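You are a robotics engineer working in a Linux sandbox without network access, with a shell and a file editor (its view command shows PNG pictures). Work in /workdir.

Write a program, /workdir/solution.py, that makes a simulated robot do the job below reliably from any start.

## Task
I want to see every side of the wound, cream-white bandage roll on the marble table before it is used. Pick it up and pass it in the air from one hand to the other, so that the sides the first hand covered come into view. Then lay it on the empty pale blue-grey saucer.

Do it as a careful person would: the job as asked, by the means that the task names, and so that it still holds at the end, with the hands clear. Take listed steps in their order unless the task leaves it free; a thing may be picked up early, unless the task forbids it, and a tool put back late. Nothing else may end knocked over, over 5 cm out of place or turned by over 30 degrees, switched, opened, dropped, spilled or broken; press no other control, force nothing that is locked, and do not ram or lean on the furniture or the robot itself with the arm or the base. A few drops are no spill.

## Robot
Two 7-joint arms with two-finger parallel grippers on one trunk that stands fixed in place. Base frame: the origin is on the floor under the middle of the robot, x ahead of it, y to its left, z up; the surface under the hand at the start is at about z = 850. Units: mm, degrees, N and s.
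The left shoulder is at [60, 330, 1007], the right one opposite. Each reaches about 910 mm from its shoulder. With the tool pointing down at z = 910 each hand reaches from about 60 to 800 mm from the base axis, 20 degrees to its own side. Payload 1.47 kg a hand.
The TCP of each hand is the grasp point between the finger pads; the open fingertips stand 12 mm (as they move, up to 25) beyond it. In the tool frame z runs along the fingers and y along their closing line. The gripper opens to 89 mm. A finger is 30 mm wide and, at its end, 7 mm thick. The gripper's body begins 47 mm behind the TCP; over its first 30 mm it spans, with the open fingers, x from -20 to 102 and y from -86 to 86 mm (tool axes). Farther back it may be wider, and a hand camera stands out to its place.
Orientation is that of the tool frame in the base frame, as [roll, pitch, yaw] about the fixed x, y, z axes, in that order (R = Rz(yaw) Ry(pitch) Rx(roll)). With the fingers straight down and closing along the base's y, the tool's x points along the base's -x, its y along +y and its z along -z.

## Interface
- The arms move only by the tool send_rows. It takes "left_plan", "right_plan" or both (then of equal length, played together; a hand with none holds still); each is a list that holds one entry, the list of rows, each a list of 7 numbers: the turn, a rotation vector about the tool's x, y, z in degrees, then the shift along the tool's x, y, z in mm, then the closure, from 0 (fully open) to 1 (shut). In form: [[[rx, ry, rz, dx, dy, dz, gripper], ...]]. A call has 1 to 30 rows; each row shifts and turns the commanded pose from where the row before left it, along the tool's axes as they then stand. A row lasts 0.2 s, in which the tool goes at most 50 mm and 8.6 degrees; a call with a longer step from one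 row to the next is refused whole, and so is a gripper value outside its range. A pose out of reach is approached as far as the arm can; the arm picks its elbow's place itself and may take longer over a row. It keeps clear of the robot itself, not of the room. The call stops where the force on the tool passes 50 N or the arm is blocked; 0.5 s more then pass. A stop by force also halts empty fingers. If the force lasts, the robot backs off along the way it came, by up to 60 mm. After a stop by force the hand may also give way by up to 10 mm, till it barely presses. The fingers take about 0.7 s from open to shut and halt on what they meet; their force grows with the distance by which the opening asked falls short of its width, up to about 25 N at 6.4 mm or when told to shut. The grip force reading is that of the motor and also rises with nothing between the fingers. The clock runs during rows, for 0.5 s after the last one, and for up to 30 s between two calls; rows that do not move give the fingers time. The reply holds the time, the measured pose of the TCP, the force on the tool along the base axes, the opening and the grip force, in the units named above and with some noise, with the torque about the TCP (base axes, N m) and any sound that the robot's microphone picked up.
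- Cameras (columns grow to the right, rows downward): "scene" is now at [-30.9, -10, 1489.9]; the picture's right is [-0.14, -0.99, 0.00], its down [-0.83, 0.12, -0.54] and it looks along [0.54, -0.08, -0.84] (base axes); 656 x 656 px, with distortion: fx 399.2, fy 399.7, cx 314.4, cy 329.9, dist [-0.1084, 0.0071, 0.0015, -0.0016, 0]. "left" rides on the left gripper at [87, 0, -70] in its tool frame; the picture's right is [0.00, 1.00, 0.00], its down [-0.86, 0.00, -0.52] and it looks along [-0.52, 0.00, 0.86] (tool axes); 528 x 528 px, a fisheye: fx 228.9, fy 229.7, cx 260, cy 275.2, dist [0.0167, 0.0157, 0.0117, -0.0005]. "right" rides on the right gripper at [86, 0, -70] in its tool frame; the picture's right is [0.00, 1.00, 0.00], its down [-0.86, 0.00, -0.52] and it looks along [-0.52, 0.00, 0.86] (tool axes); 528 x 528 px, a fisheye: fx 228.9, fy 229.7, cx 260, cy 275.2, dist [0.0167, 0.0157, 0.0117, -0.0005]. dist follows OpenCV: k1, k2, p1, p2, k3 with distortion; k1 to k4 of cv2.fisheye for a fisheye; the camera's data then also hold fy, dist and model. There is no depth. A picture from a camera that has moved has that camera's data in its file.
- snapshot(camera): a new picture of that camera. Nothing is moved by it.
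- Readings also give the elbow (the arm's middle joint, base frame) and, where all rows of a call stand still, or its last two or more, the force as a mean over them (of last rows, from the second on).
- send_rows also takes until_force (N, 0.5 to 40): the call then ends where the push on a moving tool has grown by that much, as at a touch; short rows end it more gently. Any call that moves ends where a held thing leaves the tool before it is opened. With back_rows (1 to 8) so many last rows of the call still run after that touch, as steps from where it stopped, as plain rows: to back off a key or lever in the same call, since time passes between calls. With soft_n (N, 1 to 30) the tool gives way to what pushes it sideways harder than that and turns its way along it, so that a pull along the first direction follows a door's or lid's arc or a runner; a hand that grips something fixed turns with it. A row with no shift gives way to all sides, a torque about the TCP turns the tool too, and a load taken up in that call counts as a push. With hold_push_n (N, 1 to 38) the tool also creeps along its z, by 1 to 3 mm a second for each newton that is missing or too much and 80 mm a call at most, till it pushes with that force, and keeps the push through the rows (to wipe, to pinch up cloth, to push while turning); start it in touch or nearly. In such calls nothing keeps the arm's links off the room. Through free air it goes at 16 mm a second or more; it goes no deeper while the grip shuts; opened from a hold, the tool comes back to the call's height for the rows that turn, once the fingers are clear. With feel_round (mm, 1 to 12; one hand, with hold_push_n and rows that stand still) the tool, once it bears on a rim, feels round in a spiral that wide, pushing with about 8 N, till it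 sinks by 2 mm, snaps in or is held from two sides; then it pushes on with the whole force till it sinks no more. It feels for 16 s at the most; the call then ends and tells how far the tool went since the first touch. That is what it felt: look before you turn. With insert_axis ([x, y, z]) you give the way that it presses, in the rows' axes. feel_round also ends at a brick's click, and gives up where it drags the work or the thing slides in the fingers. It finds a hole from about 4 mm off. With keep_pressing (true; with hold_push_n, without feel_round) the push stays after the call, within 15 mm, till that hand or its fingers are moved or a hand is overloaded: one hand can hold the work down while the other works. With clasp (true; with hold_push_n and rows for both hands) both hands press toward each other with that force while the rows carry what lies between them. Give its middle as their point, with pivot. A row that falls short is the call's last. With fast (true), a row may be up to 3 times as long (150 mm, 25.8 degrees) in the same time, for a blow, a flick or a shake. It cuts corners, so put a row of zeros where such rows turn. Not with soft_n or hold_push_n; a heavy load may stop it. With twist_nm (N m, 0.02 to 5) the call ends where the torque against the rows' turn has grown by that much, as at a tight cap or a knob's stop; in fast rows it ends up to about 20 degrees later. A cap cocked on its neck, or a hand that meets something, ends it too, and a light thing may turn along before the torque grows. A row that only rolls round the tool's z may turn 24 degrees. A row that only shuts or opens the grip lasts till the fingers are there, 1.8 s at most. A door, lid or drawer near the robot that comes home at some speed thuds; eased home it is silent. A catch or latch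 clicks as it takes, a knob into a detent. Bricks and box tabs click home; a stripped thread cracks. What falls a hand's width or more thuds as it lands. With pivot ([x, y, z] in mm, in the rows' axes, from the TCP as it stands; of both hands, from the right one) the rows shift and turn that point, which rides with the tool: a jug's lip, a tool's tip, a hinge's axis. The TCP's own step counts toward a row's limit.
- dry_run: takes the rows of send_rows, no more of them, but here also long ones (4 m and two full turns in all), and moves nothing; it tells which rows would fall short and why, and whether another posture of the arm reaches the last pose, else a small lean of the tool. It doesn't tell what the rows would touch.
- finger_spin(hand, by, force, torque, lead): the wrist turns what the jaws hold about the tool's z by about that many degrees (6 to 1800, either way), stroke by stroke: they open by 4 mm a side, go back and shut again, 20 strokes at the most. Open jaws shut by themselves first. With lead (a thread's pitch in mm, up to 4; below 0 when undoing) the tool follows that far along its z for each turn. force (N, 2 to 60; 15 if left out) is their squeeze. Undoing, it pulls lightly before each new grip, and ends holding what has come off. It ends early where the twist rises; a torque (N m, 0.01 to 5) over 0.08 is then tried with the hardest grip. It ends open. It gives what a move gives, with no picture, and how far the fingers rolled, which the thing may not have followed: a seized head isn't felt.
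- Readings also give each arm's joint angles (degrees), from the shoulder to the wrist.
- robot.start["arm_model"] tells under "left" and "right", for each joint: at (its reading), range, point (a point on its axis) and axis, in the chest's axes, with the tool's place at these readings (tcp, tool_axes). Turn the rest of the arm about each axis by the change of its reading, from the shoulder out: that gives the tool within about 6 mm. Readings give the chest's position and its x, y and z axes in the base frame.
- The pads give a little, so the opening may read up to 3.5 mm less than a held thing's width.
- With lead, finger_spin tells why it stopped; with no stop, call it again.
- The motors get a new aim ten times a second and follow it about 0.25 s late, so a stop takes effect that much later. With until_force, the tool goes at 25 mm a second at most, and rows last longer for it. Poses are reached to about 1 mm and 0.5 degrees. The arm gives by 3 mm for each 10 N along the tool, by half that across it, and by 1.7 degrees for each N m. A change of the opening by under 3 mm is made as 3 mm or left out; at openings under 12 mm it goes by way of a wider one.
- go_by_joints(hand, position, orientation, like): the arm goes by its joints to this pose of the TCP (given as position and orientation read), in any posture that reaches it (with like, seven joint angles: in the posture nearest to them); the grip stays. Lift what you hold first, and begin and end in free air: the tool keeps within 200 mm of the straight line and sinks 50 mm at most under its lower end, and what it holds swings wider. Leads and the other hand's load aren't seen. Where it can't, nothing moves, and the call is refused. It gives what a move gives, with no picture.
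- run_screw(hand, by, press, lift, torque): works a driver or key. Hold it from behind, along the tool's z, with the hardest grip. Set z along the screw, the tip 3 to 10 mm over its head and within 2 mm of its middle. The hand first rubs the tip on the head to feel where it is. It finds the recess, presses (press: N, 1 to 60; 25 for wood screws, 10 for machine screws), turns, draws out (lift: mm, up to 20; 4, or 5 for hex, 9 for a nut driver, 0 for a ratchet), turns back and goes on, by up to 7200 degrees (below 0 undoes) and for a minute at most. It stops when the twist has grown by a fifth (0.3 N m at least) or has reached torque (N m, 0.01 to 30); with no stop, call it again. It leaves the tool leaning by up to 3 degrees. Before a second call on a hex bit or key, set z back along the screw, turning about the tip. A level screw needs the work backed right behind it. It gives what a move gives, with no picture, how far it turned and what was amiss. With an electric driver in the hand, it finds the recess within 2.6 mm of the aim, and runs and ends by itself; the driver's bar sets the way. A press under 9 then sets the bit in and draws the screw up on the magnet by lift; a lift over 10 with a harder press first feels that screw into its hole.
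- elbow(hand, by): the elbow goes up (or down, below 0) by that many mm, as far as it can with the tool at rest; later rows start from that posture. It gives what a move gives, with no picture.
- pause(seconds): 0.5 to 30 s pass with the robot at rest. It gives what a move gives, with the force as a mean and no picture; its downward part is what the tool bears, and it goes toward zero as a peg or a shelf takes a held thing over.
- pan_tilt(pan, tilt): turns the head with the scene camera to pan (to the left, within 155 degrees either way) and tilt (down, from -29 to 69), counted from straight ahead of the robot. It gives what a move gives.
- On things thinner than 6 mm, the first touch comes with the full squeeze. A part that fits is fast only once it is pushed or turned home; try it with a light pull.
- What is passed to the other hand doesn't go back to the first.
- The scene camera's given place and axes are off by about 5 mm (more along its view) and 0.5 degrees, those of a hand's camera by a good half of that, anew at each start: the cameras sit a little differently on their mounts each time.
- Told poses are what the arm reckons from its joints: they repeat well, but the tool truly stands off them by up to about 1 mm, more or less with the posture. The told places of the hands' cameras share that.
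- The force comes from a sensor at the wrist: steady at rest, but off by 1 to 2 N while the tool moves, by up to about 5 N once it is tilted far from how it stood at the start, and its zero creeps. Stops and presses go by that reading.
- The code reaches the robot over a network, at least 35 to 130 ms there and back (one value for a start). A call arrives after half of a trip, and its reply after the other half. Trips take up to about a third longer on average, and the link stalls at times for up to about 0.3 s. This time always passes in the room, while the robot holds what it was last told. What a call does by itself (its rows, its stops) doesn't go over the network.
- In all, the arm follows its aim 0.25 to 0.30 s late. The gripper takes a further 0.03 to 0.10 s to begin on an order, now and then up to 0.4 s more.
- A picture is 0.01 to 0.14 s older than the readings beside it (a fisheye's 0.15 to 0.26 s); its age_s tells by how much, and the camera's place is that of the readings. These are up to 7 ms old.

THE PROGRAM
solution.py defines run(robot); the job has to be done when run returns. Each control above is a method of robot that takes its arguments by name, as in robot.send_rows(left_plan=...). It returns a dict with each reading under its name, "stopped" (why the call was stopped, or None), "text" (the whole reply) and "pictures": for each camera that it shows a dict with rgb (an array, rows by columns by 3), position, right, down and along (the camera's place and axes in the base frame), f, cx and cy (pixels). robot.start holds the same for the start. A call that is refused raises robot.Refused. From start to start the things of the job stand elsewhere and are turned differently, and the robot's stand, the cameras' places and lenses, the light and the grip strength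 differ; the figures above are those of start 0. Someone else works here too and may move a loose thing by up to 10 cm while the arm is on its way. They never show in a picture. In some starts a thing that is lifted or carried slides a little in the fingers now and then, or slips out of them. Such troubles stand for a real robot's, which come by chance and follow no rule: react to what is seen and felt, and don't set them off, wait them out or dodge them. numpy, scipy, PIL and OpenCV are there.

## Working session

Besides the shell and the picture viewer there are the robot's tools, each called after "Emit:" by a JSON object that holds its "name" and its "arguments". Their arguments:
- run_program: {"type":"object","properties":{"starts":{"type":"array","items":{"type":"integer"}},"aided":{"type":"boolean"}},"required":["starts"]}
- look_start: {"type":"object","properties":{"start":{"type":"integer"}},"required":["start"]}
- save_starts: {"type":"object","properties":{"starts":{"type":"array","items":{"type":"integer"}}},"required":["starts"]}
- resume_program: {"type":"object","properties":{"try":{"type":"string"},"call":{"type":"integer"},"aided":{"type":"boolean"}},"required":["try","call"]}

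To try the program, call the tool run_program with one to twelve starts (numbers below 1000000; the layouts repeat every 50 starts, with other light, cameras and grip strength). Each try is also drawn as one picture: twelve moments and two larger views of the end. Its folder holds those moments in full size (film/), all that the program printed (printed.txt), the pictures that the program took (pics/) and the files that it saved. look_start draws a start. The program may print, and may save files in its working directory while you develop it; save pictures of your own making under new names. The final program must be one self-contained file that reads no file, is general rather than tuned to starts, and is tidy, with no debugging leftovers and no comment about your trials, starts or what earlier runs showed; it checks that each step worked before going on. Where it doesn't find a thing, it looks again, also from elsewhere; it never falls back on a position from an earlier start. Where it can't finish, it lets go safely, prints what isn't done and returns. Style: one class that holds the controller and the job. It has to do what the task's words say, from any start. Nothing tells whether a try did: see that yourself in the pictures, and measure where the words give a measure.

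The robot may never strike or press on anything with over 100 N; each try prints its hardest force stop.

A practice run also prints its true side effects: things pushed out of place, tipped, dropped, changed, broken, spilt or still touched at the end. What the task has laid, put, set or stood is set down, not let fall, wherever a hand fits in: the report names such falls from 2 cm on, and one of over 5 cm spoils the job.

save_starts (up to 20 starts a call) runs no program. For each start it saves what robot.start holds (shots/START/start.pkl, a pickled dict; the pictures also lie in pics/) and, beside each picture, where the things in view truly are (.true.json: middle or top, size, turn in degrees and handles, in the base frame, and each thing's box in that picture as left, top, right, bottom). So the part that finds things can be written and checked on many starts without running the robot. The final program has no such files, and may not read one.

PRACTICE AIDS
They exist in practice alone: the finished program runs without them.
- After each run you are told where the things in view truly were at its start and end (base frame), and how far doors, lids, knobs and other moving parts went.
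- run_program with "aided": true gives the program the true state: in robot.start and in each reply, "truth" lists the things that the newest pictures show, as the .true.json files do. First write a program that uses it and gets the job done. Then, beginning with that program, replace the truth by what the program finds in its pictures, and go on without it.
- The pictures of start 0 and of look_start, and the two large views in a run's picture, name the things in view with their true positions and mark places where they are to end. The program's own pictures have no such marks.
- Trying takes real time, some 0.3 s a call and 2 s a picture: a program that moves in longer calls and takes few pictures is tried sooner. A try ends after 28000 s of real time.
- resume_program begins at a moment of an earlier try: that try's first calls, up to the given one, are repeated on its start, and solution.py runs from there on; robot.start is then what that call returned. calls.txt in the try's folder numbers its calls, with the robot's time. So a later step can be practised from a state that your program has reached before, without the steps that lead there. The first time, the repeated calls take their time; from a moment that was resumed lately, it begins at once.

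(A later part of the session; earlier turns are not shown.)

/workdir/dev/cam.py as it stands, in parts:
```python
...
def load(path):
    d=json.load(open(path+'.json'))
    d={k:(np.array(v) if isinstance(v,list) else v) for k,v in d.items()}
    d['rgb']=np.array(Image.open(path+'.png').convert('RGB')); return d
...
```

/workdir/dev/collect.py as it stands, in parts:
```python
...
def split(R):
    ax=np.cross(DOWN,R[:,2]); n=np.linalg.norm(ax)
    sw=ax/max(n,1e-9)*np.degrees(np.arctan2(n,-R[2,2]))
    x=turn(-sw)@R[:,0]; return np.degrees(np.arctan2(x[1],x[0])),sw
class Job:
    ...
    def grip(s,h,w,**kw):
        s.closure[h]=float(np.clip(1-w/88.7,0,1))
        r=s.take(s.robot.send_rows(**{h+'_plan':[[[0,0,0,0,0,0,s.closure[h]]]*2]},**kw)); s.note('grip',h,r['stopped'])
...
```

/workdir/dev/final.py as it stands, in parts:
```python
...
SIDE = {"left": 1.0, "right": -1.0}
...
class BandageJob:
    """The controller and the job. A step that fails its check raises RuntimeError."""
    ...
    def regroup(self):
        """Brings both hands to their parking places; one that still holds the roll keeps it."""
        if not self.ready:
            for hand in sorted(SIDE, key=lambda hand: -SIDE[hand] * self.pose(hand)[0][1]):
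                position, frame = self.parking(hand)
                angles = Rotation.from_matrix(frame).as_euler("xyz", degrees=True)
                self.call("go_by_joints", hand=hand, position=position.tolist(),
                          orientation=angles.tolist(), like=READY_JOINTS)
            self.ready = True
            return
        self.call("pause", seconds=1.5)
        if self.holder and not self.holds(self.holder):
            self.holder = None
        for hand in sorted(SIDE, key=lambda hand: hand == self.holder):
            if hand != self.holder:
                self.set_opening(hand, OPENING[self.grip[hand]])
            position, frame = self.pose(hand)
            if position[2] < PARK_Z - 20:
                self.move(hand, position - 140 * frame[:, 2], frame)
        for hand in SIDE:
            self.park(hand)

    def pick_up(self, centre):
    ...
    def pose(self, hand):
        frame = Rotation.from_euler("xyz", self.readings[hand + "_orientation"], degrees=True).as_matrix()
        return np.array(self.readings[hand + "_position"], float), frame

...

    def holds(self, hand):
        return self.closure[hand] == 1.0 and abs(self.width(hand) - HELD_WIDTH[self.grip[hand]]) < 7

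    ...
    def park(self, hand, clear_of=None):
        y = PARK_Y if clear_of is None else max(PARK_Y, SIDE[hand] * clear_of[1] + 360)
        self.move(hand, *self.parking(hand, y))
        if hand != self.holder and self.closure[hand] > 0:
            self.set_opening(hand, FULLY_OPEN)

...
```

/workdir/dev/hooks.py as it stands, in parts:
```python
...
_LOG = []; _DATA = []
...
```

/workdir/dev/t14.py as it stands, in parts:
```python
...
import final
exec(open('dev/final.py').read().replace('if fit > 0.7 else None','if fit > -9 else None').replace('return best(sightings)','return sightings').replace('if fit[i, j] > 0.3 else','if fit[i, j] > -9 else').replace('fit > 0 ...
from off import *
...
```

```bash
cd /workdir; cut -c1-250 runs/008_start118/log.txt | grep -v -e spot_ -e sightings; cat runs/008_start118/calls.txt | sed -n 25,48p | cut -c1-200
```

```text
7.1 regroup ()  -> None 
9.2 send (left, 1)  -> None p [ 329.7  259.9 1119.8] R(-90,[-0.  0.  0.]) w 88.8 F [0.1, 0.0, 0.2] q [43.6, -40.0, -17.8, 124.0, -11.4, 94.6, -61.1]
10.1 send (right, 1)  -> None p [ 330.  -260.1 1119.9] R(90,[-0.  0.  0.]) w 88.8 F [0.1, -0.1, 0.4] q [43.8, -39.9, -17.7, 123.8, -11.6, 94.8, -60.9]
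10.1 look (scene)  -> <view> 
10.1 mount_error (left, <view>)  -> [ 2.64 -1.75  3.81] 
10.1 look (left)  -> <view> 
10.1 mount_error (right, <view>)  -> [-1.97  2.67 -4.7 ] 
10.1 look (right)  -> <view> 
10.1 survey ()  -> [252.49 233.99 873.  ] 
12.4 send (right, 1)  -> None p [ 330.  -260.  1120.1] R(90,[ 0.  0. -0.]) w 88.8 F [-0.2, -0.1, -0.2] q [43.9, -40.1, -18.1, 123.9, -11.4, 94.6, -61.5]
13.6 send (left, 3)  -> None p [ 252.4  233.8 1019.7] R(-90,[ 0.  0. -0.]) w 88.8 F [0.3, -0.3, -0.3] q [42.3, -55.8, -10.1, 149.5, -8.5, 85.9, -52.7]
13.6 look (left)  -> <view> 
13.6 choose_grip (left, [245.38 227.58 873.  ], 29.28, (<view>, <view>, <view>, <view>))  -> (ends, R(119,[0. 0. 0.])) 
20.1 send (left, 27)  -> None p [ 245.5  227.8 1020.1] R(119,[ 0. -0.  0.]) w 88.8 F [0.2, 0.0, 0.2] q [-22.2, -67.7, 29.1, 147.8, 26.6, 96.1, 112.3]
21.1 send (left, 2)  -> None p [ 245.8  228.  1020.1] R(119,[ 0. -0.  0.]) w 88.8 F [0.3, -0.2, -0.1] q [-22.2, -67.5, 29.0, 147.8, 26.6, 96.0, 112.1]
24.8 send (left, 2) {'until_force': 6} -> None p [245.3 227.6 943.3] R(119,[-0. -0.  0.]) w 88.8 F [0.2, -0.1, 0.5] q [-18.7, -70.4, 35.7, 160.3, 33.6, 86.7, 111.9]
24.8 look (left)  -> <view> 
26.0 send (left, 1)  -> None p [246.8 230.8 932.6] R(120,[-0.  0.  0.]) w 88.8 F [0.4, -0.3, 0.2] q [-18.6, -70.3, 36.7, 162.0, 34.6, 85.1, 111.8]
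28.9 send (left, 2) {'until_force': 6} -> None p [246.  231.9 876. ] R(120,[ 0.  0. -0.]) w 88.8 F [0.3, 0.1, -0.1] q [-15.5, -68.3, 44.8, 169.3, 42.1, 76.1, 112.0]
30.2 send (left, 2)  -> None p [245.9 231.9 876.2] R(120,[ 0.  0. -0.]) w 74.8 F [0.3, 0.2, 0.0] q [-15.5, -68.3, 44.7, 169.3, 42.1, 76.1, 112.0]
31.8 send (left, 4)  -> None p [ 246.1  230.3 1020. ] R(120,[ 0. -0.  0.]) w 74.8 F [-0.1, -0.1, -0.6] q [-22.3, -67.6, 28.7, 148.0, 26.4, 95.9, 112.6]
31.8 pick_up ([252.49 233.99 873.  ])  -> None 
40.2 send (left, 36)  -> None p [ 330.     0.3 1030.9] R(-90,[-70.   0.   0.]) w 74.8 F [0.1, -0.4, 0.2] q [44.4, -28.5, -13.7, 153.8, 86.2, 49.1, -120.8]
40.2 look (left)  -> <view> 
40.2 roll_in_hand (left, (<view>))  -> ([ 329.99   -3.13 1027.89], 0.00) 
45.2 send (right, 21)  -> None p [ 330.7 -162.9 1085.6] R(-0,[70. -0.  0.]) w 88.8 F [2.2, 2.2, -0.3] q [32.7, -48.5, -34.9, 154.1, 48.6, 67.8, -13.3]
46.4 send (right, 3)  -> None p [ 329.3  -73.5 1053.6] R(0,[70.  0. -0.]) w 88.8 F [2.5, 1.9, -0.3] q [43.4, -41.5, -26.2, 157.6, 65.8, 52.8, -20.3]
46.4 look (left)  -> <view> 
46.4 look (right)  -> <view> 
46.4 roll_in_hand (left, (<view>, <view>))  -> ([ 329.79   -2.99 1028.3 ], 0.00) 
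47.6 send (right, 1)  -> None p [ 329.9  -59.4 1048.6] R(0,[70. -0.  0.]) w 88.8 F [2.7, 1.7, -0.4] q [46.7, -40.0, -26.0, 157.5, 68.8, 49.8, -21.8]
50.3 send (right, 2) {'until_force': 6} -> None p [ 329.7  -10.2 1030.7] R(0,[70. -0.  0.]) w 88.8 F [2.7, 1.9, -0.4] q [53.7, -31.8, -22.9, 155.0, 81.8, 44.5, -29.3]
52.3 send (right, 2) {'soft_n': 3} -> None p [ 329.7  -10.4 1031.2] R(0,[70. -0.  0.]) w 45.6 F [2.4, 2.0, -0.2] q [53.6, -31.8, -22.9, 155.0, 81.7, 44.5, -29.2]
53.6 send (left, 2)  -> None p [ 330.     0.1 1030.7] R(-90,[-70.   0.   0.]) w 88.8 F [0.4, -0.3, 0.2] q [44.4, -28.4, -13.7, 153.8, 86.3, 49.0, -120.7]
55.0 send (left, 4)  -> None p [ 329.2  159.4 1087.6] R(-90,[-70.  -0.   0.]) w 88.8 F [0.6, -0.4, 0.2] q [26.3, -45.6, -29.8, 153.8, 52.9, 71.7, -106.0]
55.0 hand_over ()  -> None 
57.4 send (left, 9)  -> None p [ 330.4  260.  1121.5] R(-90,[ 0.  0. -0.]) w 88.8 F [0.3, -0.2, -0.3] q [14.8, -36.7, -0.1, 123.7, -0.2, 93.3, -75.1]
59.4 send (right, 7)  -> None p [ 330.1   -0.2 1030. ] R(-50,[70. -0.  0.]) w 45.6 F [2.6, 1.9, -0.6] q [51.8, -29.6, -19.7, 154.0, 84.8, 45.1, 19.8]
66.2 send (right, 23)  -> None p [ 330.2   -0.3 1029.7] R(130,[70. -0.  0.]) w 45.1 F [2.7, 2.0, -0.5] q [57.7, -30.9, -24.6, 154.1, 83.1, 42.0, -159.6]
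67.8 show ()  -> None 
69.2 send (left, 4)  -> None p [ 330.   426.5 1120.2] R(-90,[-0. -0.  0.]) w 88.8 F [0.4, -0.3, -0.2] q [10.1, -38.7, -18.7, 123.0, -11.5, 94.0, -95.6]
72.6 send (right, 14)  -> None p [ 342.    66.  1020.3] R(90,[ 0. -0.  0.]) w 45.1 F [-0.1, 0.2, -0.1] q [39.7, 1.5, 15.1, 106.4, -0.5, 72.1, -35.1]
72.6 look (right)  -> <view> 
74.0 send (right, 2)  -> None p [ 340.1   67.9 1020.1] R(105,[ 0.  0. -0.]) w 45.1 F [0.1, 0.1, 0.1] q [39.5, 1.8, 15.6, 106.1, -0.3, 72.2, -49.9]
77.6 send (right, 2) {'until_force': 6} -> None p [339.9  67.5 943.7] R(105,[ 0.  0. -0.]) w 45.1 F [0.3, 0.1, 0.2] q [39.3, 4.7, 15.9, 115.6, -1.3, 60.0, -49.2]
77.6 look (right)  -> <view> 
77.6 roll_in_hand (right, (<view>))  -> ([339.63  68.41 935.89], -1.89) 
79.0 send (right, 1) {'until_force': 6} -> None p [342.   65.3 931.8] R(105,[-2. -1.  0.]) w 45.1 F [-0.4, -0.3, 0.2] q [39.7, 6.0, 15.9, 115.7, -3.8, 59.7, -47.5]
80.5 send (right, 1) {'until_force': 6} -> None p [342.9  65.8 909.5] R(105,[-2. -0.  0.]) w 45.1 F [0.3, -0.2, -0.1] q [39.6, 8.0, 15.9, 117.1, -4.0, 56.7, -47.3]
83.0 send (right, 12) {'until_force': 2.5} -> stopped in row 10 (right hand): the force on the tool changed by as much as was asked; the commanded pose now lies on the row's line, as far along as the tool got p [342.3  65.7 892.3] R(105,[-2. -0.  0.]
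84.2 send (right, 2)  -> None p [342.3  65.7 892.3] R(105,[-2. -0.  0.]) w 64.0 F [0.1, 0.1, -0.1] q [39.6, 9.4, 15.9, 118.5, -4.6, 54.1, -46.8]
85.4 send (right, 3)  -> None p [340.9  64.9 999.9] R(105,[-2. -1.  0.]) w 64.0 F [0.1, 0.0, -0.3] q [38.8, 2.5, 16.7, 108.4, -2.1, 70.1, -48.7]
85.4 lay_down ()  -> None 
88.5 send (left, 2)  -> None p [ 330.2  425.8 1120.5] R(-90,[ 0. -0.  0.]) w 88.8 F [0.0, 0.0, 0.0] q [10.1, -38.8, -18.5, 123.1, -11.6, 94.0, -95.4]
89.5 send (right, 2)  -> None p [ 341.2   65.4 1000.1] R(105,[-2. -0.  0.]) w 64.0 F [0.1, 0.0, 0.0] q [38.9, 2.7, 16.6, 108.1, -2.2, 70.3, -48.7]
90.9 send (right, 4)  -> None p [ 339.9   69.1 1139.3] R(105,[-2. -0.  0.]) w 64.0 F [0.3, 0.2, -0.5] q [39.1, 5.1, 17.7, 82.5, -2.8, 93.8, -48.3]
92.3 send (left, 4)  -> None p [ 330.6  265.4 1118.9] R(-89,[-2.  0.  0.]) w 88.8 F [1.6, 17.1, -1.5] q [15.4, -37.5, -2.0, 124.7, 0.2, 92.6, -75.5]
94.5 send (right, 8)  -> None p [ 326.2 -254.3 1126.2] R(90,[-1.  0.  0.]) w 64.0 F [0.0, 0.3, 0.0] q [26.1, -37.1, -5.7, 122.9, -4.6, 94.6, -68.9]
94.5 regroup RAISED RuntimeError('the right hand did not get to [ 330. -260. 1120.]: out of reach')
97.7 send (left, 2)  -> None p [ 330.1  259.8 1120.2] R(-90,[ 0. -0.  0.]) w 88.8 F [0.4, 0.4, 0.1] q [15.6, -37.3, -0.6, 124.3, -0.5, 92.8, -75.0]
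98.7 send (right, 2)  -> None p [ 326.3 -254.3 1126.1] R(90,[-1.  0.  0.]) w 64.0 F [0.0, -0.2, -0.1] q [26.1, -37.0, -5.6, 122.8, -4.7, 94.7, -68.9]
99.5 send (left, 1)  -> None p [ 330.1  259.8 1120.2] R(-90,[ 0. -0.  0.]) w 88.8 F [0.5, 0.3, 0.2] q [15.6, -37.3, -0.6, 124.3, -0.5, 92.8, -75.0]
100.3 send (right, 1)  -> None p [ 330.2 -260.2 1120.4] R(90,[-0. -0.  0.]) w 64.0 F [-0.2, -0.3, 0.1] q [25.9, -37.7, -7.0, 124.3, -4.5, 93.0, -70.0]
101.5 send (right, 2)  -> None p [ 330.5 -260.1 1120.4] R(90,[-0. -0.  0.]) w 88.8 F [0.2, -0.1, 0.0] q [25.9, -37.7, -7.0, 124.3, -4.5, 93.0, -70.0]
101.5 regroup ()  -> None 
103.4 send (left, 1)  -> None p [ 329.9  259.8 1119.5] R(-90,[ 0.  0. -0.]) w 88.8 F [0.1, 0.1, 0.1] q [15.5, -36.9, -0.6, 124.1, -0.3, 93.1, -74.6]
104.2 send (right, 1)  -> None p [ 330.2 -260.  1119.4] R(90,[-0.  0.  0.]) w 88.8 F [-0.1, -0.2, -0.4] q [25.9, -37.3, -7.2, 124.1, -4.3, 93.3, -70.1]
104.2 look (scene)  -> <view> 
104.2 look (left)  -> <view> 
104.2 look (right)  -> <view> 
104.2 survey ()  -> [349.23  70.1  884.  ] 
25 46.5 s snapshot
26 46.6 s snapshot
27 47.6 s send_rows
28 50.3 s send_rows
29 52.3 s send_rows
30 53.6 s send_rows
31 55.0 s send_rows
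32 57.4 s send_rows
33 59.4 s send_rows
34 61.0 s pause
35 66.2 s send_rows
36 67.8 s pause
37 69.2 s send_rows
38 72.6 s send_rows
39 72.7 s snapshot
40 74.0 s send_rows
41 77.6 s send_rows
42 77.7 s snapshot
43 79.0 s send_rows
44 80.5 s send_rows
45 83.0 s send_rows
46 84.2 s send_rows
47 85.4 s send_rows
48 87.5 s pause
```

View /workdir/runs/008_start118/film.png

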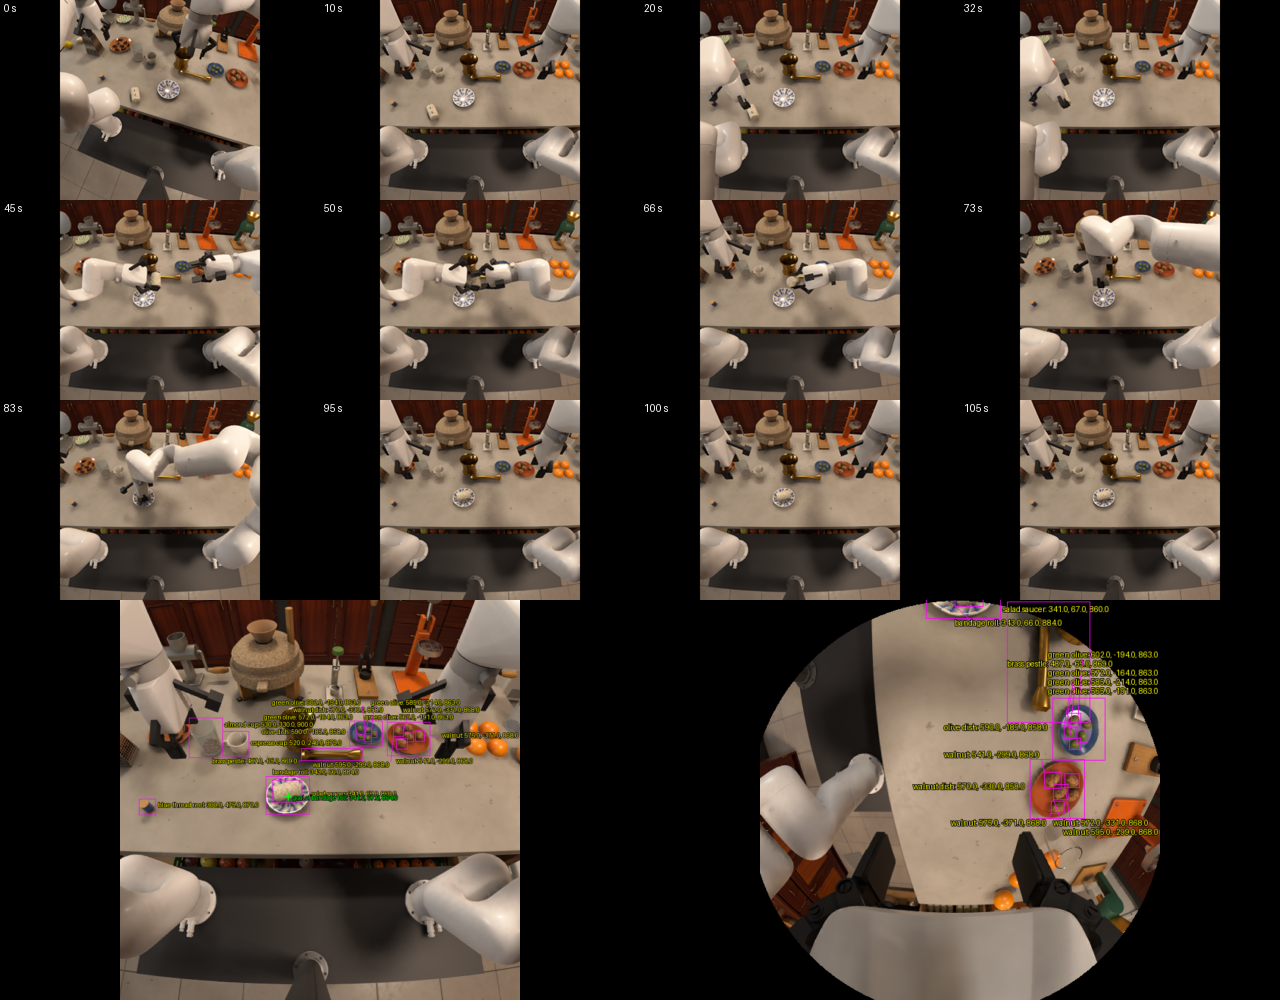

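```bash
cd /workdir; python - <<'E'
import pickle,glob
for d in sorted(glob.glob('shots/*'),key=lambda d:int(d.split('/')[1])):
    s=pickle.load(open(d+'/start.pkl','rb')); print(d,s['left_position'],s['left_orientation'],s['right_position'],s['right_orientation'])
E
cat > dev/forces.py <<'E'
import sys,re,glob,numpy as np
for d in sorted(glob.glob(sys.argv[1])):
    m=(0,'')
    for l in open(d+'/log.txt'):
        r=re.search(r' F \[(.*?)\]',l)
        if r:
            f=np.linalg.norm(eval(r.group(1)))
            if f>m[0]: m=(f,l[:30])
    print(d,round(m[0],1),m[1])
E
python dev/forces.py 'runs/00[678]*'
```

```text
shots/0 [368.0, 135.9, 1175.1] [-180.0, 0.0, -179.9] [343.1, -188.7, 1134.1] [180.0, 0.0, -180.0]
shots/1 [387.5, 56.5, 1079.3] [-180.0, 0.0, -180.0] [325.7, -217.3, 1133.6] [-180.0, 0.0, -179.9]
shots/2 [318.7, 30.7, 1163.9] [-180.0, 0.0, -180.0] [327.2, -214.7, 1166.5] [-180.0, -0.1, -179.9]
shots/3 [501.0, 80.4, 1097.1] [-180.0, 0.0, -179.9] [397.1, -237.2, 1080.4] [179.9, 0.0, 179.9]
shots/4 [327.6, 327.3, 1135.2] [180.0, 0.1, -180.0] [461.3, -36.6, 1115.0] [180.0, 0.0, -180.0]
shots/5 [388.1, 361.1, 1089.6] [180.0, 0.0, -180.0] [391.6, 0.6, 1178.0] [180.0, 0.0, 180.0]
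shots/6 [357.8, 293.8, 1102.5] [180.0, 0.0, -179.9] [388.6, -46.9, 1120.6] [-180.0, 0.0, -180.0]
shots/7 [410.2, 215.0, 1089.5] [180.0, 0.1, 179.9] [351.7, -172.1, 1108.5] [179.9, 0.0, 180.0]
shots/8 [391.9, 5.8, 1147.6] [180.0, 0.0, -180.0] [340.1, -314.3, 1167.3] [-179.9, 0.1, -179.9]
shots/9 [488.9, 29.5, 1105.4] [180.0, 0.0, -179.9] [333.2, -320.6, 1157.5] [-180.0, 0.1, -179.7]
shots/10 [361.4, 389.4, 1149.7] [179.8, 0.0, 179.9] [320.3, 12.0, 1173.9] [-180.0, 0.0, 180.0]
shots/11 [316.6, -51.0, 1148.1] [180.0, 0.0, -179.8] [401.8, -460.4, 1114.4] [-179.9, 0.0, -179.9]
shots/12 [386.5, 63.5, 1161.0] [179.9, -0.1, -179.9] [314.5, -233.5, 1148.0] [180.0, 0.0, -179.9]
shots/13 [318.7, 227.0, 1165.9] [-179.9, 0.0, -179.8] [386.4, -65.3, 1089.0] [-180.0, 0.0, -180.0]
shots/14 [343.6, 187.4, 1123.5] [180.0, 0.0, -179.9] [360.3, -153.7, 1087.7] [-180.0, 0.0, -180.0]
shots/15 [359.3, 519.3, 1086.3] [-179.9, -0.1, -179.9] [386.7, 66.6, 1077.2] [180.0, 0.0, 179.9]
shots/16 [389.4, 40.1, 1051.9] [-180.0, 0.0, -180.0] [324.1, -219.5, 1176.9] [179.9, 0.1, 180.0]
shots/17 [390.9, -23.9, 1152.0] [-179.9, 0.1, -179.9] [304.2, -453.8, 1074.0] [-179.9, 0.0, -179.9]
shots/18 [463.4, 470.1, 1103.0] [-180.0, 0.0, -180.0] [462.8, 18.4, 1087.3] [179.9, -0.1, 180.0]
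shots/19 [403.3, 227.3, 1088.6] [180.0, -0.1, -179.9] [384.5, -73.8, 1121.9] [-179.9, 0.0, 180.0]
runs/006_start107 1.8 56.3 send (right, 19)  -> None
runs/006_start113 1.2 43.5 send (right, 2) {'soft_n'
runs/007_start100 1.7 40.5 send (right, 2) {'soft_n'
runs/007_start101 1.1 42.0 send (right, 2) {'soft_n'
runs/007_start102 3.6 40.2 send (right, 1)  -> None 
runs/007_start103 4.5 45.3 send (left, 4)  -> None p
runs/007_start104 2.7 55.5 send (left, 4)  -> None p
runs/007_start105 0.9 49.6 send (left, 4)  -> None p
runs/007_start106 3.9 40.4 send (right, 2) {'soft_n'
runs/007_start108 1.2 45.7 send (right, 2) {'soft_n'
runs/007_start109 2.6 43.8 send (right, 2) {'soft_n'
runs/007_start110 4.2 44.4 send (left, 4)  -> None p
runs/007_start111 2.1 48.4 send (left, 4)  -> None p
runs/007_start112 2.8 45.4 send (right, 2) {'soft_n'
runs/008_start102 3.7 43.3 send (right, 2) {'until_f
runs/008_start114 4.3 34.2 send (right, 3)  -> None 
runs/008_start115 1.0 55.7 send (right, 23)  -> None
runs/008_start116 2.2 56.8 send (right, 23)  -> None
runs/008_start117 1.7 47.8 send (right, 2) {'soft_n'
runs/008_start118 17.2 92.3 send (left, 4)  -> None p
runs/008_start119 1.8 31.5 send (left, 19)  -> None 
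runs/008_start150 1.0 40.7 send (left, 4)  -> None p
```

```bash
cd /workdir; grep -n -B3 -A3 "go_by_joints" dev/collect.py dev/explore1.py | cut -c1-220; head -5 runs/008_start115/calls.txt runs/008_start118/calls.txt; ls runs/008_start115 runs/008_start115/film; grep -n "def regroup" -A22 solution.py | head -12
```

```text
dev/collect.py-57-        rng=s.rng
dev/collect.py-58-        for h in sorted(SIDE,key=lambda h:-SIDE[h]*s.pose(h)[0][1]):
dev/collect.py-59-            sd=SIDE[h]
dev/collect.py:60:            s.take(s.robot.go_by_joints(hand=h,position=[330,260*sd,1120],orientation=Rot.from_matrix(upright(-90*sd)).as_euler('xyz',degrees=True).tolist(),like=[45,-40,-19,124,-12,95,-60]))
dev/collect.py-61-        s.take(s.robot.pan_tilt(pan=0,tilt=60))
dev/collect.py-62-        for c in('scene','left','right'): s.look(c,'home')
dev/collect.py-63-        g,r='left','right'
==> runs/008_start115/calls.txt <==
1 5.2 s go_by_joints
2 7.3 s go_by_joints
3 8.5 s pan_tilt
4 9.3 s send_rows
5 10.1 s send_rows

==> runs/008_start118/calls.txt <==
1 4.9 s go_by_joints
2 7.1 s go_by_joints
3 8.4 s pan_tilt
4 9.2 s send_rows
5 10.1 s send_rows
runs/008_start115:
calls.txt
film
film.png
log.txt
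pics
printed.txt
solution.py
views.pkl

runs/008_start115/film:
00_0s.png
01_5s.png
02_15s.png
03_21s.png
04_35s.png
05_42s.png
06_56s.png
07_62s.png
08_74s.png
09_79s.png
10_87s.png
11_87s.png
221:    def regroup(self):
222-        """Brings both hands to their parking places; one that still holds the roll keeps it."""
223-        if not self.ready:
224-            for hand in sorted(SIDE, key=lambda hand: -SIDE[hand] * self.pose(hand)[0][1]):
225-                position, frame = self.parking(hand)
226-                angles = Rotation.from_matrix(frame).as_euler("xyz", degrees=True)
227-                self.call("go_by_joints", hand=hand, position=position.tolist(),
228-                          orientation=angles.tolist(), like=READY_JOINTS)
229-            self.ready = True
230-            return
231-        self.call("pause", seconds=1.5)
232-        if self.holder and not self.holds(self.holder):
```

```bash
cd /workdir; python - <<'E'
import cv2,numpy as np
ims=[cv2.imread(f'runs/008_start115/film/{n}.png') for n in('00_0s','01_5s')]+[cv2.imread(sorted(__import__('glob').glob('runs/008_start118/film/*'))[0])]
cv2.imwrite('dev/a.png',cv2.resize(np.hstack(ims),None,fx=.7,fy=.7))
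E
head -3 runs/008_start115/log.txt | cut -c1-200
```

```text
7.3 regroup ()  -> None 
9.3 send (left, 1)  -> None p [ 330.2  259.7 1119.4] R(-90,[-0. -0.  0.]) w 88.9 F [-0.1, 0.2, 0.0] q [43.0, -40.0, -17.4, 124.1, -11.2, 94.3, -61.7]
10.1 send (right, 1)  -> None p [ 330.  -260.2 1119.5] R(90,[ 0.  0. -0.]) w 88.9 F [0.0, 0.0, 0.0] q [43.7, -40.2, -18.0, 124.1, -11.3, 94.4, -61.3]
```

View /workdir/dev/a.png

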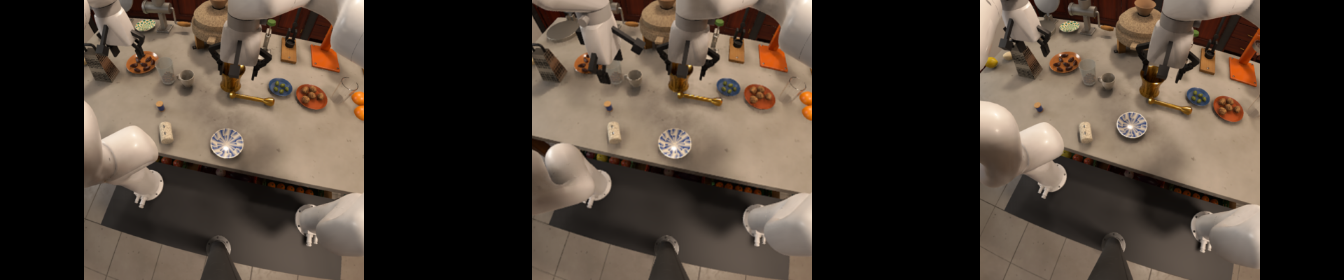

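```bash
cd /workdir; python - <<'E'
s=open('dev/final.py').read()
def rep(a,b):
    global s
    assert s.count(a)==1,(a,s.count(a)); s=s.replace(a,b)
rep('''            for hand in sorted(SIDE, key=lambda hand: -SIDE[hand] * self.pose(hand)[0][1]):
''','''            for hand in self.inner_first():
''')
rep('''        for hand in SIDE:
            self.park(hand)
''','''        for hand in self.inner_first():
            self.park(hand)
''')
rep('''    def holds(self, hand):
''','''    def inner_first(self):
        """The hands in the order in which they can go to their own sides without meeting."""
        return sorted(SIDE, key=lambda hand: SIDE[hand] * self.pose(hand)[0][1])

    def holds(self, hand):
''')
open('dev/final.py','w').write(s)
import pickle
P={k:pickle.load(open(f'shots/{k}/start.pkl','rb'))['left_position'] for k in range(20)}
open('dev/faults.py','w').write('''
# ---- fault injection ----
_P=%r
_F={0:'A',1:'B',2:'C',3:'D',4:'E',5:'F',6:'G',7:'H',8:'A',9:'B',10:'B2',11:'A2',12:'C2',13:'D2',14:'E2',15:'B2',16:'H',17:'A',18:'B',19:'G'}
_S={'stage':None,'fired':False,'n':0}
def _fault(self):
    if 'f' not in _S:
        _S['f']=_F[min(_P,key=lambda k:np.linalg.norm(np.array(_P[k])-self.robot.start['left_position']))]; print('FAULT',_S['f'])
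    return None if _S['fired'] else _S['f']
def _stage(name):
    f=getattr(BandageJob,name)
    def g(self,*a,**k):
        _S['stage']=name; _S['n']=0; return f(self,*a,**k)
    setattr(BandageJob,name,g)
for _n in ('pick_up','hand_over','show','lay_down','survey'): _stage(_n)
_send=BandageJob.send
def _drop(self,hand):
    _S['fired']=True; _LOG.append('DROP')
    _send(self,hand,[[0,0,0,0,0,0,0 if self.grip[hand]=='ends' else .35]]); _send(self,hand,[[0,0,0,0,0,0,1]]); return 'the held thing left the tool'
def send(self,hand,rows,**o):
    f=_fault(self); st=_S['stage']; _S['n']+=1; n=_S['n']
    at={'A':('hand_over',1,.5),'A2':('hand_over',1,.95),'B':('show',3,.3),'B2':('show',2,.9),'C':('lay_down',2,1),'C2':('lay_down',4,1),'H':('hand_over',5,.5)}.get(f)
    if f=='G' and st=='pick_up' and self.holder: at=(st,n,.3)
    if at and st==at[0] and n==at[1]:
        _send(self,hand,rows[:max(1,int(len(rows)*at[2]))],**o); return _drop(self,self.holder)
    if f=='F' and st=='show' and n==2: raise RuntimeError('injected')
    return _send(self,hand,rows,**o)
BandageJob.send=send
_survey=BandageJob.survey
def survey(self):
    f=_fault(self)
    if f=='F' and self.holder: _S['fired']=True; raise LookupError('injected')
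    c=_survey(self)
    if f=='D': _S['fired']=True; c=c+[-40,90,0]
    if f=='E': _S['fired']=True; self.saucer=self.saucer+[40,-90,0]
    return c
BandageJob.survey=survey
_again=BandageJob.spot_roll_again
def again(self,view,centre,within):
    c,y=_again(self,view,centre,within)
    if _fault(self)=='D2': _S['fired']=True; c=c+[30,-50,0]
    return c,y
BandageJob.spot_roll_again=again
_ss=BandageJob.spot_saucer
def ss(self,view):
    r=_ss(self,view)
    if _fault(self)=='E2' and _S['stage']=='lay_down': _S['fired']=True; r=(r[0],r[1]+[-30,60,0])
    return r
BandageJob.spot_saucer=ss
''' % P)
E
cat dev/final.py dev/hooks.py dev/faults.py > solution.py; python -c "import solution"
```

```text
(no output)
```

Emit:
{"name": "run_program", "arguments": {"starts": [0,1,2,3,4,5,6,7], "aided": true}}

```text
start 0: the program ran to its end; ended at 122 s after 86 calls; force stops 0; side effects: none; picture: runs/009_start0/film.png
truly, at the start (base frame, mm): bandage roll middle [363.0, 142.0, 873.0], turned 24.0 degrees; salad saucer middle [364.0, -224.0, 860.0], turned 164.0 degrees; brass pestle middle [487.0, -65.0, 869.0], turned 0.0 degrees; espresso cup middle [520.0, 240.0, 879.0], turned 90.0 degrees; green olive middle [564.0, -191.0, 863.0], turned 144.0 degrees; walnut middle [541.0, -299.0, 868.0], turned 60.0 degrees; green olive middle [572.0, -165.0, 863.0], turned 47.0 degrees; brass mortar middle [560.0, 40.0, 901.0], turned 90.0 degrees; green olive middle [584.0, -214.0, 863.0], turned -164.0 degrees; olive dish middle [590.0, -185.0, 858.0], turned 90.0 degrees; green olive middle [602.0, -194.0, 863.0], turned -56.0 degrees; almond cup middle [530.0, 330.0, 900.0], turned 90.0 degrees; walnut middle [572.0, -331.0, 868.0], turned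 -129.0 degrees; green olive middle [608.0, -169.0, 863.0], turned 4.0 degrees; walnut middle [595.0, -299.0, 868.0], turned 165.0 degrees; walnut dish middle [570.0, -330.0, 858.0], turned 90.0 degrees
truly, at the end (base frame, mm): bandage roll middle [363.0, -225.0, 884.0], turned 75.0 degrees; salad saucer middle [364.0, -224.0, 860.0], turned 164.0 degrees; blue thread reel middle [300.0, 393.0, 870.0], turned 90.0 degrees; espresso cup middle [520.0, 240.0, 879.0], turned 90.0 degrees; almond cup middle [530.0, 330.0, 900.0], turned 90.0 degrees; walnut middle [541.0, -299.0, 868.0], turned 60.0 degrees; brass pestle middle [487.0, -65.0, 869.0], turned 0.0 degrees; green olive middle [564.0, -191.0, 863.0], turned 144.0 degrees; walnut middle [572.0, -331.0, 868.0], turned -129.0 degrees; walnut dish middle [570.0, -330.0, 858.0], turned 90.0 degrees; green olive middle [584.0, -214.0, 863.0], turned -164.0 degrees; green olive middle [572.0, -165.0, 863.0], turned 47.0 degrees; walnut middle [595.0, -299.0, 868.0], turned 165.0 degrees; walnut middle [575.0, -371.0, 868.0], turned -176.0 degrees; olive dish middle [590.0, -185.0, 858.0], turned 90.0 degrees; green olive middle [602.0, -194.0, 863.0], turned -56.0 degrees
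FAULT A
Setback: the roll slipped out
The roll was passed from hand to hand, shown and laid on the saucer.

start 1: the program ran to its end; ended at 150 s after 102 calls; force stops 0; side effects: none; picture: runs/009_start1/film.png
truly, at the start (base frame, mm): bandage roll middle [365.0, 254.0, 873.0], turned -107.0 degrees; salad saucer middle [264.0, -422.0, 860.0], turned -17.0 degrees; brass pestle middle [487.0, -15.0, 869.0], turned 0.0 degrees; brass mortar middle [560.0, 90.0, 901.0], turned 90.0 degrees; blue thread reel middle [300.0, 227.0, 870.0], turned 90.0 degrees; espresso cup middle [520.0, 290.0, 879.0], turned 90.0 degrees; green olive middle [572.0, -114.0, 863.0], turned 47.0 degrees; green olive middle [565.0, -141.0, 863.0], turned 144.0 degrees; walnut middle [541.0, -249.0, 868.0], turned 60.0 degrees; green olive middle [608.0, -118.0, 863.0], turned 4.0 degrees; olive dish middle [590.0, -135.0, 858.0], turned 90.0 degrees; green olive middle [602.0, -144.0, 863.0], turned -56.0 degrees; green olive middle [585.0, -164.0, 863.0], turned -164.0 degrees; walnut middle [572.0, -281.0, 868.0], turned -129.0 degrees; walnut dish middle [570.0, -280.0, 858.0], turned 90.0 degrees; walnut middle [575.0, -321.0, 868.0], turned -176.0 degrees
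truly, at the end (base frame, mm): bandage roll middle [264.0, -423.0, 884.0], turned 136.0 degrees; salad saucer middle [264.0, -422.0, 860.0], turned -17.0 degrees; blue thread reel middle [300.0, 227.0, 870.0], turned 90.0 degrees; espresso cup middle [520.0, 290.0, 879.0], turned 90.0 degrees; almond cup middle [530.0, 380.0, 900.0], turned 90.0 degrees; walnut middle [541.0, -249.0, 868.0], turned 60.0 degrees; walnut middle [572.0, -281.0, 868.0], turned -129.0 degrees; walnut middle [575.0, -321.0, 868.0], turned -176.0 degrees; walnut dish middle [570.0, -280.0, 858.0], turned 90.0 degrees; brass mortar middle [560.0, 90.0, 901.0], turned 90.0 degrees; walnut middle [595.0, -249.0, 868.0], turned 165.0 degrees; green olive middle [565.0, -141.0, 863.0], turned 144.0 degrees; green olive middle [585.0, -164.0, 863.0], turned -164.0 degrees; brass pestle middle [487.0, -15.0, 869.0], turned 0.0 degrees; walnut middle [610.0, -287.0, 868.0], turned -128.0 degrees; green olive middle [572.0, -114.0, 863.0], turned 47.0 degrees
FAULT B
Setback: the roll slipped out
Setback: the left hand did not get to [ 330.  260. 1120.]: out of reach
Setback: the right hand did not get to [ 322.  182. 1160.]: stopped in row 4 (right hand): the arm was blocked (hand on the other arm); the commanded pose is now the measured one
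The roll was passed from hand to hand, shown and laid on the saucer.

start 2: the program ran to its end; ended at 124 s after 86 calls; force stops 0; side effects: bandage roll was dropped, not set down; picture: runs/009_start2/film.png
truly, at the start (base frame, mm): bandage roll middle [380.0, 156.0, 873.0], turned 84.0 degrees; salad saucer middle [309.0, -355.0, 860.0], turned 127.0 degrees; blue thread reel middle [300.0, 147.0, 870.0], turned 90.0 degrees; brass pestle middle [487.0, -65.0, 869.0], turned 0.0 degrees; brass mortar middle [560.0, 40.0, 901.0], turned 90.0 degrees; walnut middle [541.0, -299.0, 868.0], turned 60.0 degrees; green olive middle [565.0, -191.0, 863.0], turned 144.0 degrees; green olive middle [572.0, -164.0, 863.0], turned 47.0 degrees; green olive middle [585.0, -214.0, 863.0], turned -164.0 degrees; espresso cup middle [520.0, 240.0, 879.0], turned 90.0 degrees; walnut middle [572.0, -331.0, 868.0], turned -129.0 degrees; olive dish middle [590.0, -185.0, 858.0], turned 90.0 degrees; green olive middle [602.0, -194.0, 863.0], turned -56.0 degrees; walnut middle [595.0, -299.0, 868.0], turned 165.0 degrees; walnut dish middle [570.0, -330.0, 858.0], turned 90.0 degrees; green olive middle [608.0, -168.0, 863.0], turned 4.0 degrees
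truly, at the end (base frame, mm): bandage roll middle [308.0, -357.0, 884.0], turned 150.0 degrees; salad saucer middle [309.0, -355.0, 860.0], turned 127.0 degrees; blue thread reel middle [300.0, 147.0, 870.0], turned 90.0 degrees; espresso cup middle [520.0, 240.0, 879.0], turned 90.0 degrees; almond cup middle [530.0, 330.0, 900.0], turned 90.0 degrees; walnut middle [541.0, -299.0, 868.0], turned 60.0 degrees; brass pestle middle [487.0, -65.0, 869.0], turned 0.0 degrees; green olive middle [565.0, -191.0, 863.0], turned 144.0 degrees; walnut middle [572.0, -331.0, 868.0], turned -129.0 degrees; walnut dish middle [570.0, -330.0, 858.0], turned 90.0 degrees; green olive middle [585.0, -214.0, 863.0], turned -164.0 degrees; green olive middle [572.0, -164.0, 863.0], turned 47.0 degrees; walnut middle [595.0, -299.0, 868.0], turned 165.0 degrees; walnut middle [575.0, -371.0, 868.0], turned -176.0 degrees; olive dish middle [590.0, -185.0, 858.0], turned 90.0 degrees; green olive middle [602.0, -194.0, 863.0], turned -56.0 degrees
FAULT C
Setback: the roll slipped out
The roll was passed from hand to hand, shown and laid on the saucer.

start 3: the program ran to its end; ended at 88 s after 59 calls; force stops 0; side effects: none; picture: runs/009_start3/film.png
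truly, at the start (base frame, mm): bandage roll middle [293.0, 15.0, 873.0], turned 51.0 degrees; salad saucer middle [312.0, -159.0, 860.0], turned -164.0 degrees; brass mortar middle [560.0, 40.0, 901.0], turned 90.0 degrees; walnut middle [541.0, -299.0, 868.0], turned 60.0 degrees; espresso cup middle [520.0, 240.0, 879.0], turned 90.0 degrees; brass pestle middle [487.0, -65.0, 869.0], turned 0.0 degrees; green olive middle [565.0, -191.0, 863.0], turned 144.0 degrees; green olive middle [572.0, -164.0, 863.0], turned 47.0 degrees; green olive middle [585.0, -214.0, 863.0], turned -164.0 degrees; walnut middle [572.0, -331.0, 868.0], turned -129.0 degrees; walnut middle [595.0, -299.0, 868.0], turned 165.0 degrees; walnut dish middle [570.0, -330.0, 858.0], turned 90.0 degrees; olive dish middle [590.0, -185.0, 858.0], turned 90.0 degrees; green olive middle [602.0, -194.0, 863.0], turned -56.0 degrees; walnut middle [575.0, -371.0, 868.0], turned -176.0 degrees; green olive middle [608.0, -168.0, 863.0], turned 4.0 degrees
truly, at the end (base frame, mm): bandage roll middle [311.0, -160.0, 884.0], turned 90.0 degrees; salad saucer middle [312.0, -159.0, 860.0], turned -164.0 degrees; blue thread reel middle [358.0, 300.0, 870.0], turned 90.0 degrees; espresso cup middle [520.0, 240.0, 879.0], turned 90.0 degrees; almond cup middle [530.0, 330.0, 900.0], turned 90.0 degrees; walnut middle [541.0, -299.0, 868.0], turned 60.0 degrees; brass pestle middle [487.0, -65.0, 869.0], turned 0.0 degrees; green olive middle [565.0, -191.0, 863.0], turned 144.0 degrees; walnut middle [572.0, -331.0, 868.0], turned -129.0 degrees; walnut dish middle [570.0, -330.0, 858.0], turned 90.0 degrees; green olive middle [585.0, -214.0, 863.0], turned -164.0 degrees; green olive middle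 [572.0, -164.0, 863.0], turned 47.0 degrees; walnut middle [595.0, -299.0, 868.0], turned 165.0 degrees; walnut middle [575.0, -371.0, 868.0], turned -176.0 degrees; olive dish middle [590.0, -185.0, 858.0], turned 90.0 degrees; green olive middle [602.0, -194.0, 863.0], turned -56.0 degrees
FAULT D
The roll was passed from hand to hand, shown and laid on the saucer.

start 4: the program ran to its end; ended at 89 s after 59 calls; force stops 0; side effects: none; picture: runs/009_start4/film.png
truly, at the start (base frame, mm): bandage roll middle [411.0, 309.0, 873.0], turned 58.0 degrees; salad saucer middle [310.0, -91.0, 860.0], turned 57.0 degrees; brass pestle middle [487.0, -15.0, 869.0], turned 0.0 degrees; blue thread reel middle [300.0, 264.0, 870.0], turned 90.0 degrees; brass mortar middle [560.0, 90.0, 901.0], turned 90.0 degrees; green olive middle [572.0, -115.0, 863.0], turned 47.0 degrees; green olive middle [564.0, -141.0, 863.0], turned 144.0 degrees; green olive middle [608.0, -119.0, 863.0], turned 4.0 degrees; olive dish middle [590.0, -135.0, 858.0], turned 90.0 degrees; green olive middle [602.0, -144.0, 863.0], turned -56.0 degrees; green olive middle [584.0, -164.0, 863.0], turned -164.0 degrees; almond cup middle [530.0, 380.0, 900.0], turned 90.0 degrees; espresso cup middle [520.0, 290.0, 879.0], turned 90.0 degrees; walnut middle [541.0, -249.0, 868.0], turned 60.0 degrees; olive pitter plunger middle [800.0, -40.0, 1023.0], slid to -0.0 (shut 0.0, open 44.0); walnut middle [595.0, -249.0, 868.0], turned 165.0 degrees
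truly, at the end (base frame, mm): bandage roll middle [310.0, -92.0, 884.0], turned -180.0 degrees; salad saucer middle [310.0, -91.0, 860.0], turned 57.0 degrees; blue thread reel middle [300.0, 264.0, 870.0], turned 90.0 degrees; espresso cup middle [520.0, 290.0, 879.0], turned 90.0 degrees; almond cup middle [530.0, 380.0, 900.0], turned 90.0 degrees; walnut middle [541.0, -249.0, 868.0], turned 60.0 degrees; walnut middle [572.0, -281.0, 868.0], turned -129.0 degrees; walnut middle [575.0, -321.0, 868.0], turned -176.0 degrees; walnut dish middle [570.0, -280.0, 858.0], turned 90.0 degrees; brass mortar middle [560.0, 90.0, 901.0], turned 90.0 degrees; walnut middle [595.0, -249.0, 868.0], turned 165.0 degrees; green olive middle [564.0, -141.0, 863.0], turned 144.0 degrees; green olive middle [584.0, -164.0, 863.0], turned -164.0 degrees; brass pestle middle [487.0, -15.0, 869.0], turned 0.0 degrees; walnut middle [610.0, -287.0, 868.0], turned -128.0 degrees; green olive middle [572.0, -115.0, 863.0], turned 47.0 degrees
truly, parts that move: olive pitter plunger slides from 0 (shut) to 44 (open) mm: -0 at the start, -0 to -0 on the way, -0 at the end
FAULT E
The roll was passed from hand to hand, shown and laid on the saucer.

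start 5: the program ran to its end; ended at 98 s after 51 calls; force stops 0; side effects: none; picture: runs/009_start5/film.png
truly, at the start (base frame, mm): bandage roll middle [282.0, 270.0, 873.0], turned -71.0 degrees; salad saucer middle [334.0, -64.0, 860.0], turned 7.0 degrees; almond cup middle [530.0, 280.0, 900.0], turned 90.0 degrees; date middle [554.0, 451.0, 863.0], turned -97.0 degrees; date middle [575.0, 410.0, 863.0], turned -43.0 degrees; espresso cup middle [520.0, 190.0, 879.0], turned 90.0 degrees; blue thread reel middle [200.0, 250.0, 870.0], turned 90.0 degrees; zest grater middle [500.0, 600.0, 947.0], turned 90.0 degrees; date middle [594.0, 437.0, 863.0], turned 90.0 degrees; date middle [580.0, 485.0, 863.0], turned 125.0 degrees; date middle [617.0, 396.0, 863.0], turned -166.0 degrees; brass mortar middle [560.0, -10.0, 901.0], turned 90.0 degrees; date dish middle [610.0, 450.0, 858.0], turned 90.0 degrees; date middle [634.0, 428.0, 863.0], turned 162.0 degrees; date middle [621.0, 484.0, 863.0], turned 58.0 degrees; brass pestle middle [487.0, -115.0, 869.0], turned 0.0 degrees
truly, at the end (base frame, mm): bandage roll middle [284.0, 272.0, 873.0], turned -90.0 degrees; salad saucer middle [334.0, -64.0, 860.0], turned 7.0 degrees; blue thread reel middle [200.0, 250.0, 870.0], turned 90.0 degrees; almond cup middle [530.0, 280.0, 900.0], turned 90.0 degrees; espresso cup middle [520.0, 190.0, 879.0], turned 90.0 degrees; brass pestle middle [487.0, -115.0, 869.0], turned 0.0 degrees; walnut middle [541.0, -349.0, 868.0], turned 60.0 degrees; green olive middle [564.0, -241.0, 863.0], turned 144.0 degrees; green olive middle [572.0, -215.0, 863.0], turned 47.0 degrees; green olive middle [584.0, -264.0, 863.0], turned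 -164.0 degrees; walnut middle [572.0, -381.0, 868.0], turned -129.0 degrees; olive dish middle [590.0, -235.0, 858.0], turned 90.0 degrees; green olive middle [602.0, -244.0, 863.0], turned -56.0 degrees; walnut dish middle [570.0, -380.0, 858.0], turned 90.0 degrees; walnut middle [595.0, -349.0, 868.0], turned 165.0 degrees; green olive middle [608.0, -219.0, 863.0], turned 4.0 degrees
FAULT F
Setback: injected
Giving up: injected
Not done: the roll was not shown, not laid on the saucer.

start 6: the program ran to its end; ended at 130 s after 87 calls; force stops 0; side effects: none; picture: runs/009_start6/film.png
truly, at the start (base frame, mm): bandage roll middle [364.0, 221.0, 873.0], turned 27.0 degrees; salad saucer middle [288.0, -3.0, 860.0], turned 38.0 degrees; blue thread reel middle [300.0, 291.0, 870.0], turned 90.0 degrees; brass pestle middle [487.0, -15.0, 869.0], turned 0.0 degrees; espresso cup middle [520.0, 290.0, 879.0], turned 90.0 degrees; almond cup middle [530.0, 380.0, 900.0], turned 90.0 degrees; brass mortar middle [560.0, 90.0, 901.0], turned 90.0 degrees; green olive middle [572.0, -114.0, 863.0], turned 47.0 degrees; green olive middle [565.0, -141.0, 863.0], turned 144.0 degrees; olive dish middle [590.0, -135.0, 858.0], turned 90.0 degrees; green olive middle [585.0, -164.0, 863.0], turned -164.0 degrees; green olive middle [608.0, -118.0, 863.0], turned 4.0 degrees; green olive middle [602.0, -144.0, 863.0], turned -56.0 degrees; walnut middle [541.0, -249.0, 868.0], turned 60.0 degrees; walnut middle [595.0, -249.0, 868.0], turned 165.0 degrees; date middle [574.0, 510.0, 863.0], turned -43.0 degrees
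truly, at the end (base frame, mm): bandage roll middle [288.0, -4.0, 884.0], turned 105.0 degrees; salad saucer middle [288.0, -3.0, 860.0], turned 38.0 degrees; blue thread reel middle [300.0, 291.0, 870.0], turned 90.0 degrees; espresso cup middle [520.0, 290.0, 879.0], turned 90.0 degrees; almond cup middle [530.0, 380.0, 900.0], turned 90.0 degrees; walnut middle [541.0, -249.0, 868.0], turned 60.0 degrees; walnut middle [572.0, -281.0, 868.0], turned -129.0 degrees; walnut middle [575.0, -321.0, 868.0], turned -176.0 degrees; walnut dish middle [570.0, -280.0, 858.0], turned 90.0 degrees; walnut middle [595.0, -249.0, 868.0], turned 165.0 degrees; brass mortar middle [560.0, 90.0, 901.0], turned 90.0 degrees; green olive middle [565.0, -141.0, 863.0], turned 144.0 degrees; green olive middle [585.0, -164.0, 863.0], turned -164.0 degrees; brass pestle middle [487.0, -15.0, 869.0], turned 0.0 degrees; walnut middle [610.0, -287.0, 868.0], turned -128.0 degrees; green olive middle [572.0, -114.0, 863.0], turned 47.0 degrees
FAULT G
Setback: the left hand did not get to [ 365.  221. 1020.]: the held thing left the tool
Setback: the roll slipped out
The roll was passed from hand to hand, shown and laid on the saucer.

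start 7: the program ran to its end; ended at 154 s after 95 calls; force stops 0; side effects: none; picture: runs/009_start7/film.png
truly, at the start (base frame, mm): bandage roll middle [417.0, 85.0, 873.0], turned -8.0 degrees; salad saucer middle [259.0, -58.0, 860.0], turned -123.0 degrees; espresso cup middle [520.0, 240.0, 879.0], turned 90.0 degrees; almond cup middle [530.0, 330.0, 900.0], turned 90.0 degrees; brass pestle middle [487.0, -65.0, 869.0], turned 0.0 degrees; brass mortar middle [560.0, 40.0, 901.0], turned 90.0 degrees; blue thread reel middle [210.0, 300.0, 870.0], turned 90.0 degrees; green olive middle [565.0, -191.0, 863.0], turned 144.0 degrees; green olive middle [572.0, -164.0, 863.0], turned 47.0 degrees; walnut middle [541.0, -299.0, 868.0], turned 60.0 degrees; green olive middle [585.0, -214.0, 863.0], turned -164.0 degrees; olive dish middle [590.0, -185.0, 858.0], turned 90.0 degrees; green olive middle [602.0, -194.0, 863.0], turned -56.0 degrees; green olive middle [608.0, -168.0, 863.0], turned 4.0 degrees; walnut middle [572.0, -331.0, 868.0], turned -129.0 degrees; walnut middle [595.0, -299.0, 868.0], turned 165.0 degrees
truly, at the end (base frame, mm): bandage roll middle [258.0, -59.0, 884.0], turned 15.0 degrees; salad saucer middle [259.0, -58.0, 860.0], turned -122.0 degrees; blue thread reel middle [210.0, 300.0, 870.0], turned 90.0 degrees; espresso cup middle [520.0, 240.0, 879.0], turned 90.0 degrees; almond cup middle [530.0, 330.0, 900.0], turned 90.0 degrees; walnut middle [541.0, -299.0, 868.0], turned 60.0 degrees; brass pestle middle [487.0, -65.0, 869.0], turned 0.0 degrees; green olive middle [565.0, -191.0, 863.0], turned 144.0 degrees; walnut middle [572.0, -331.0, 868.0], turned -129.0 degrees; walnut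 dish middle [570.0, -330.0, 858.0], turned 90.0 degrees; green olive middle [585.0, -214.0, 863.0], turned -164.0 degrees; green olive middle [572.0, -164.0, 863.0], turned 47.0 degrees; walnut middle [595.0, -299.0, 868.0], turned 165.0 degrees; walnut middle [575.0, -371.0, 868.0], turned -176.0 degrees; olive dish middle [590.0, -185.0, 858.0], turned 90.0 degrees; green olive middle [602.0, -194.0, 863.0], turned -56.0 degrees
FAULT H
Setback: the roll slipped out
The roll was passed from hand to hand, shown and laid on the saucer.
```

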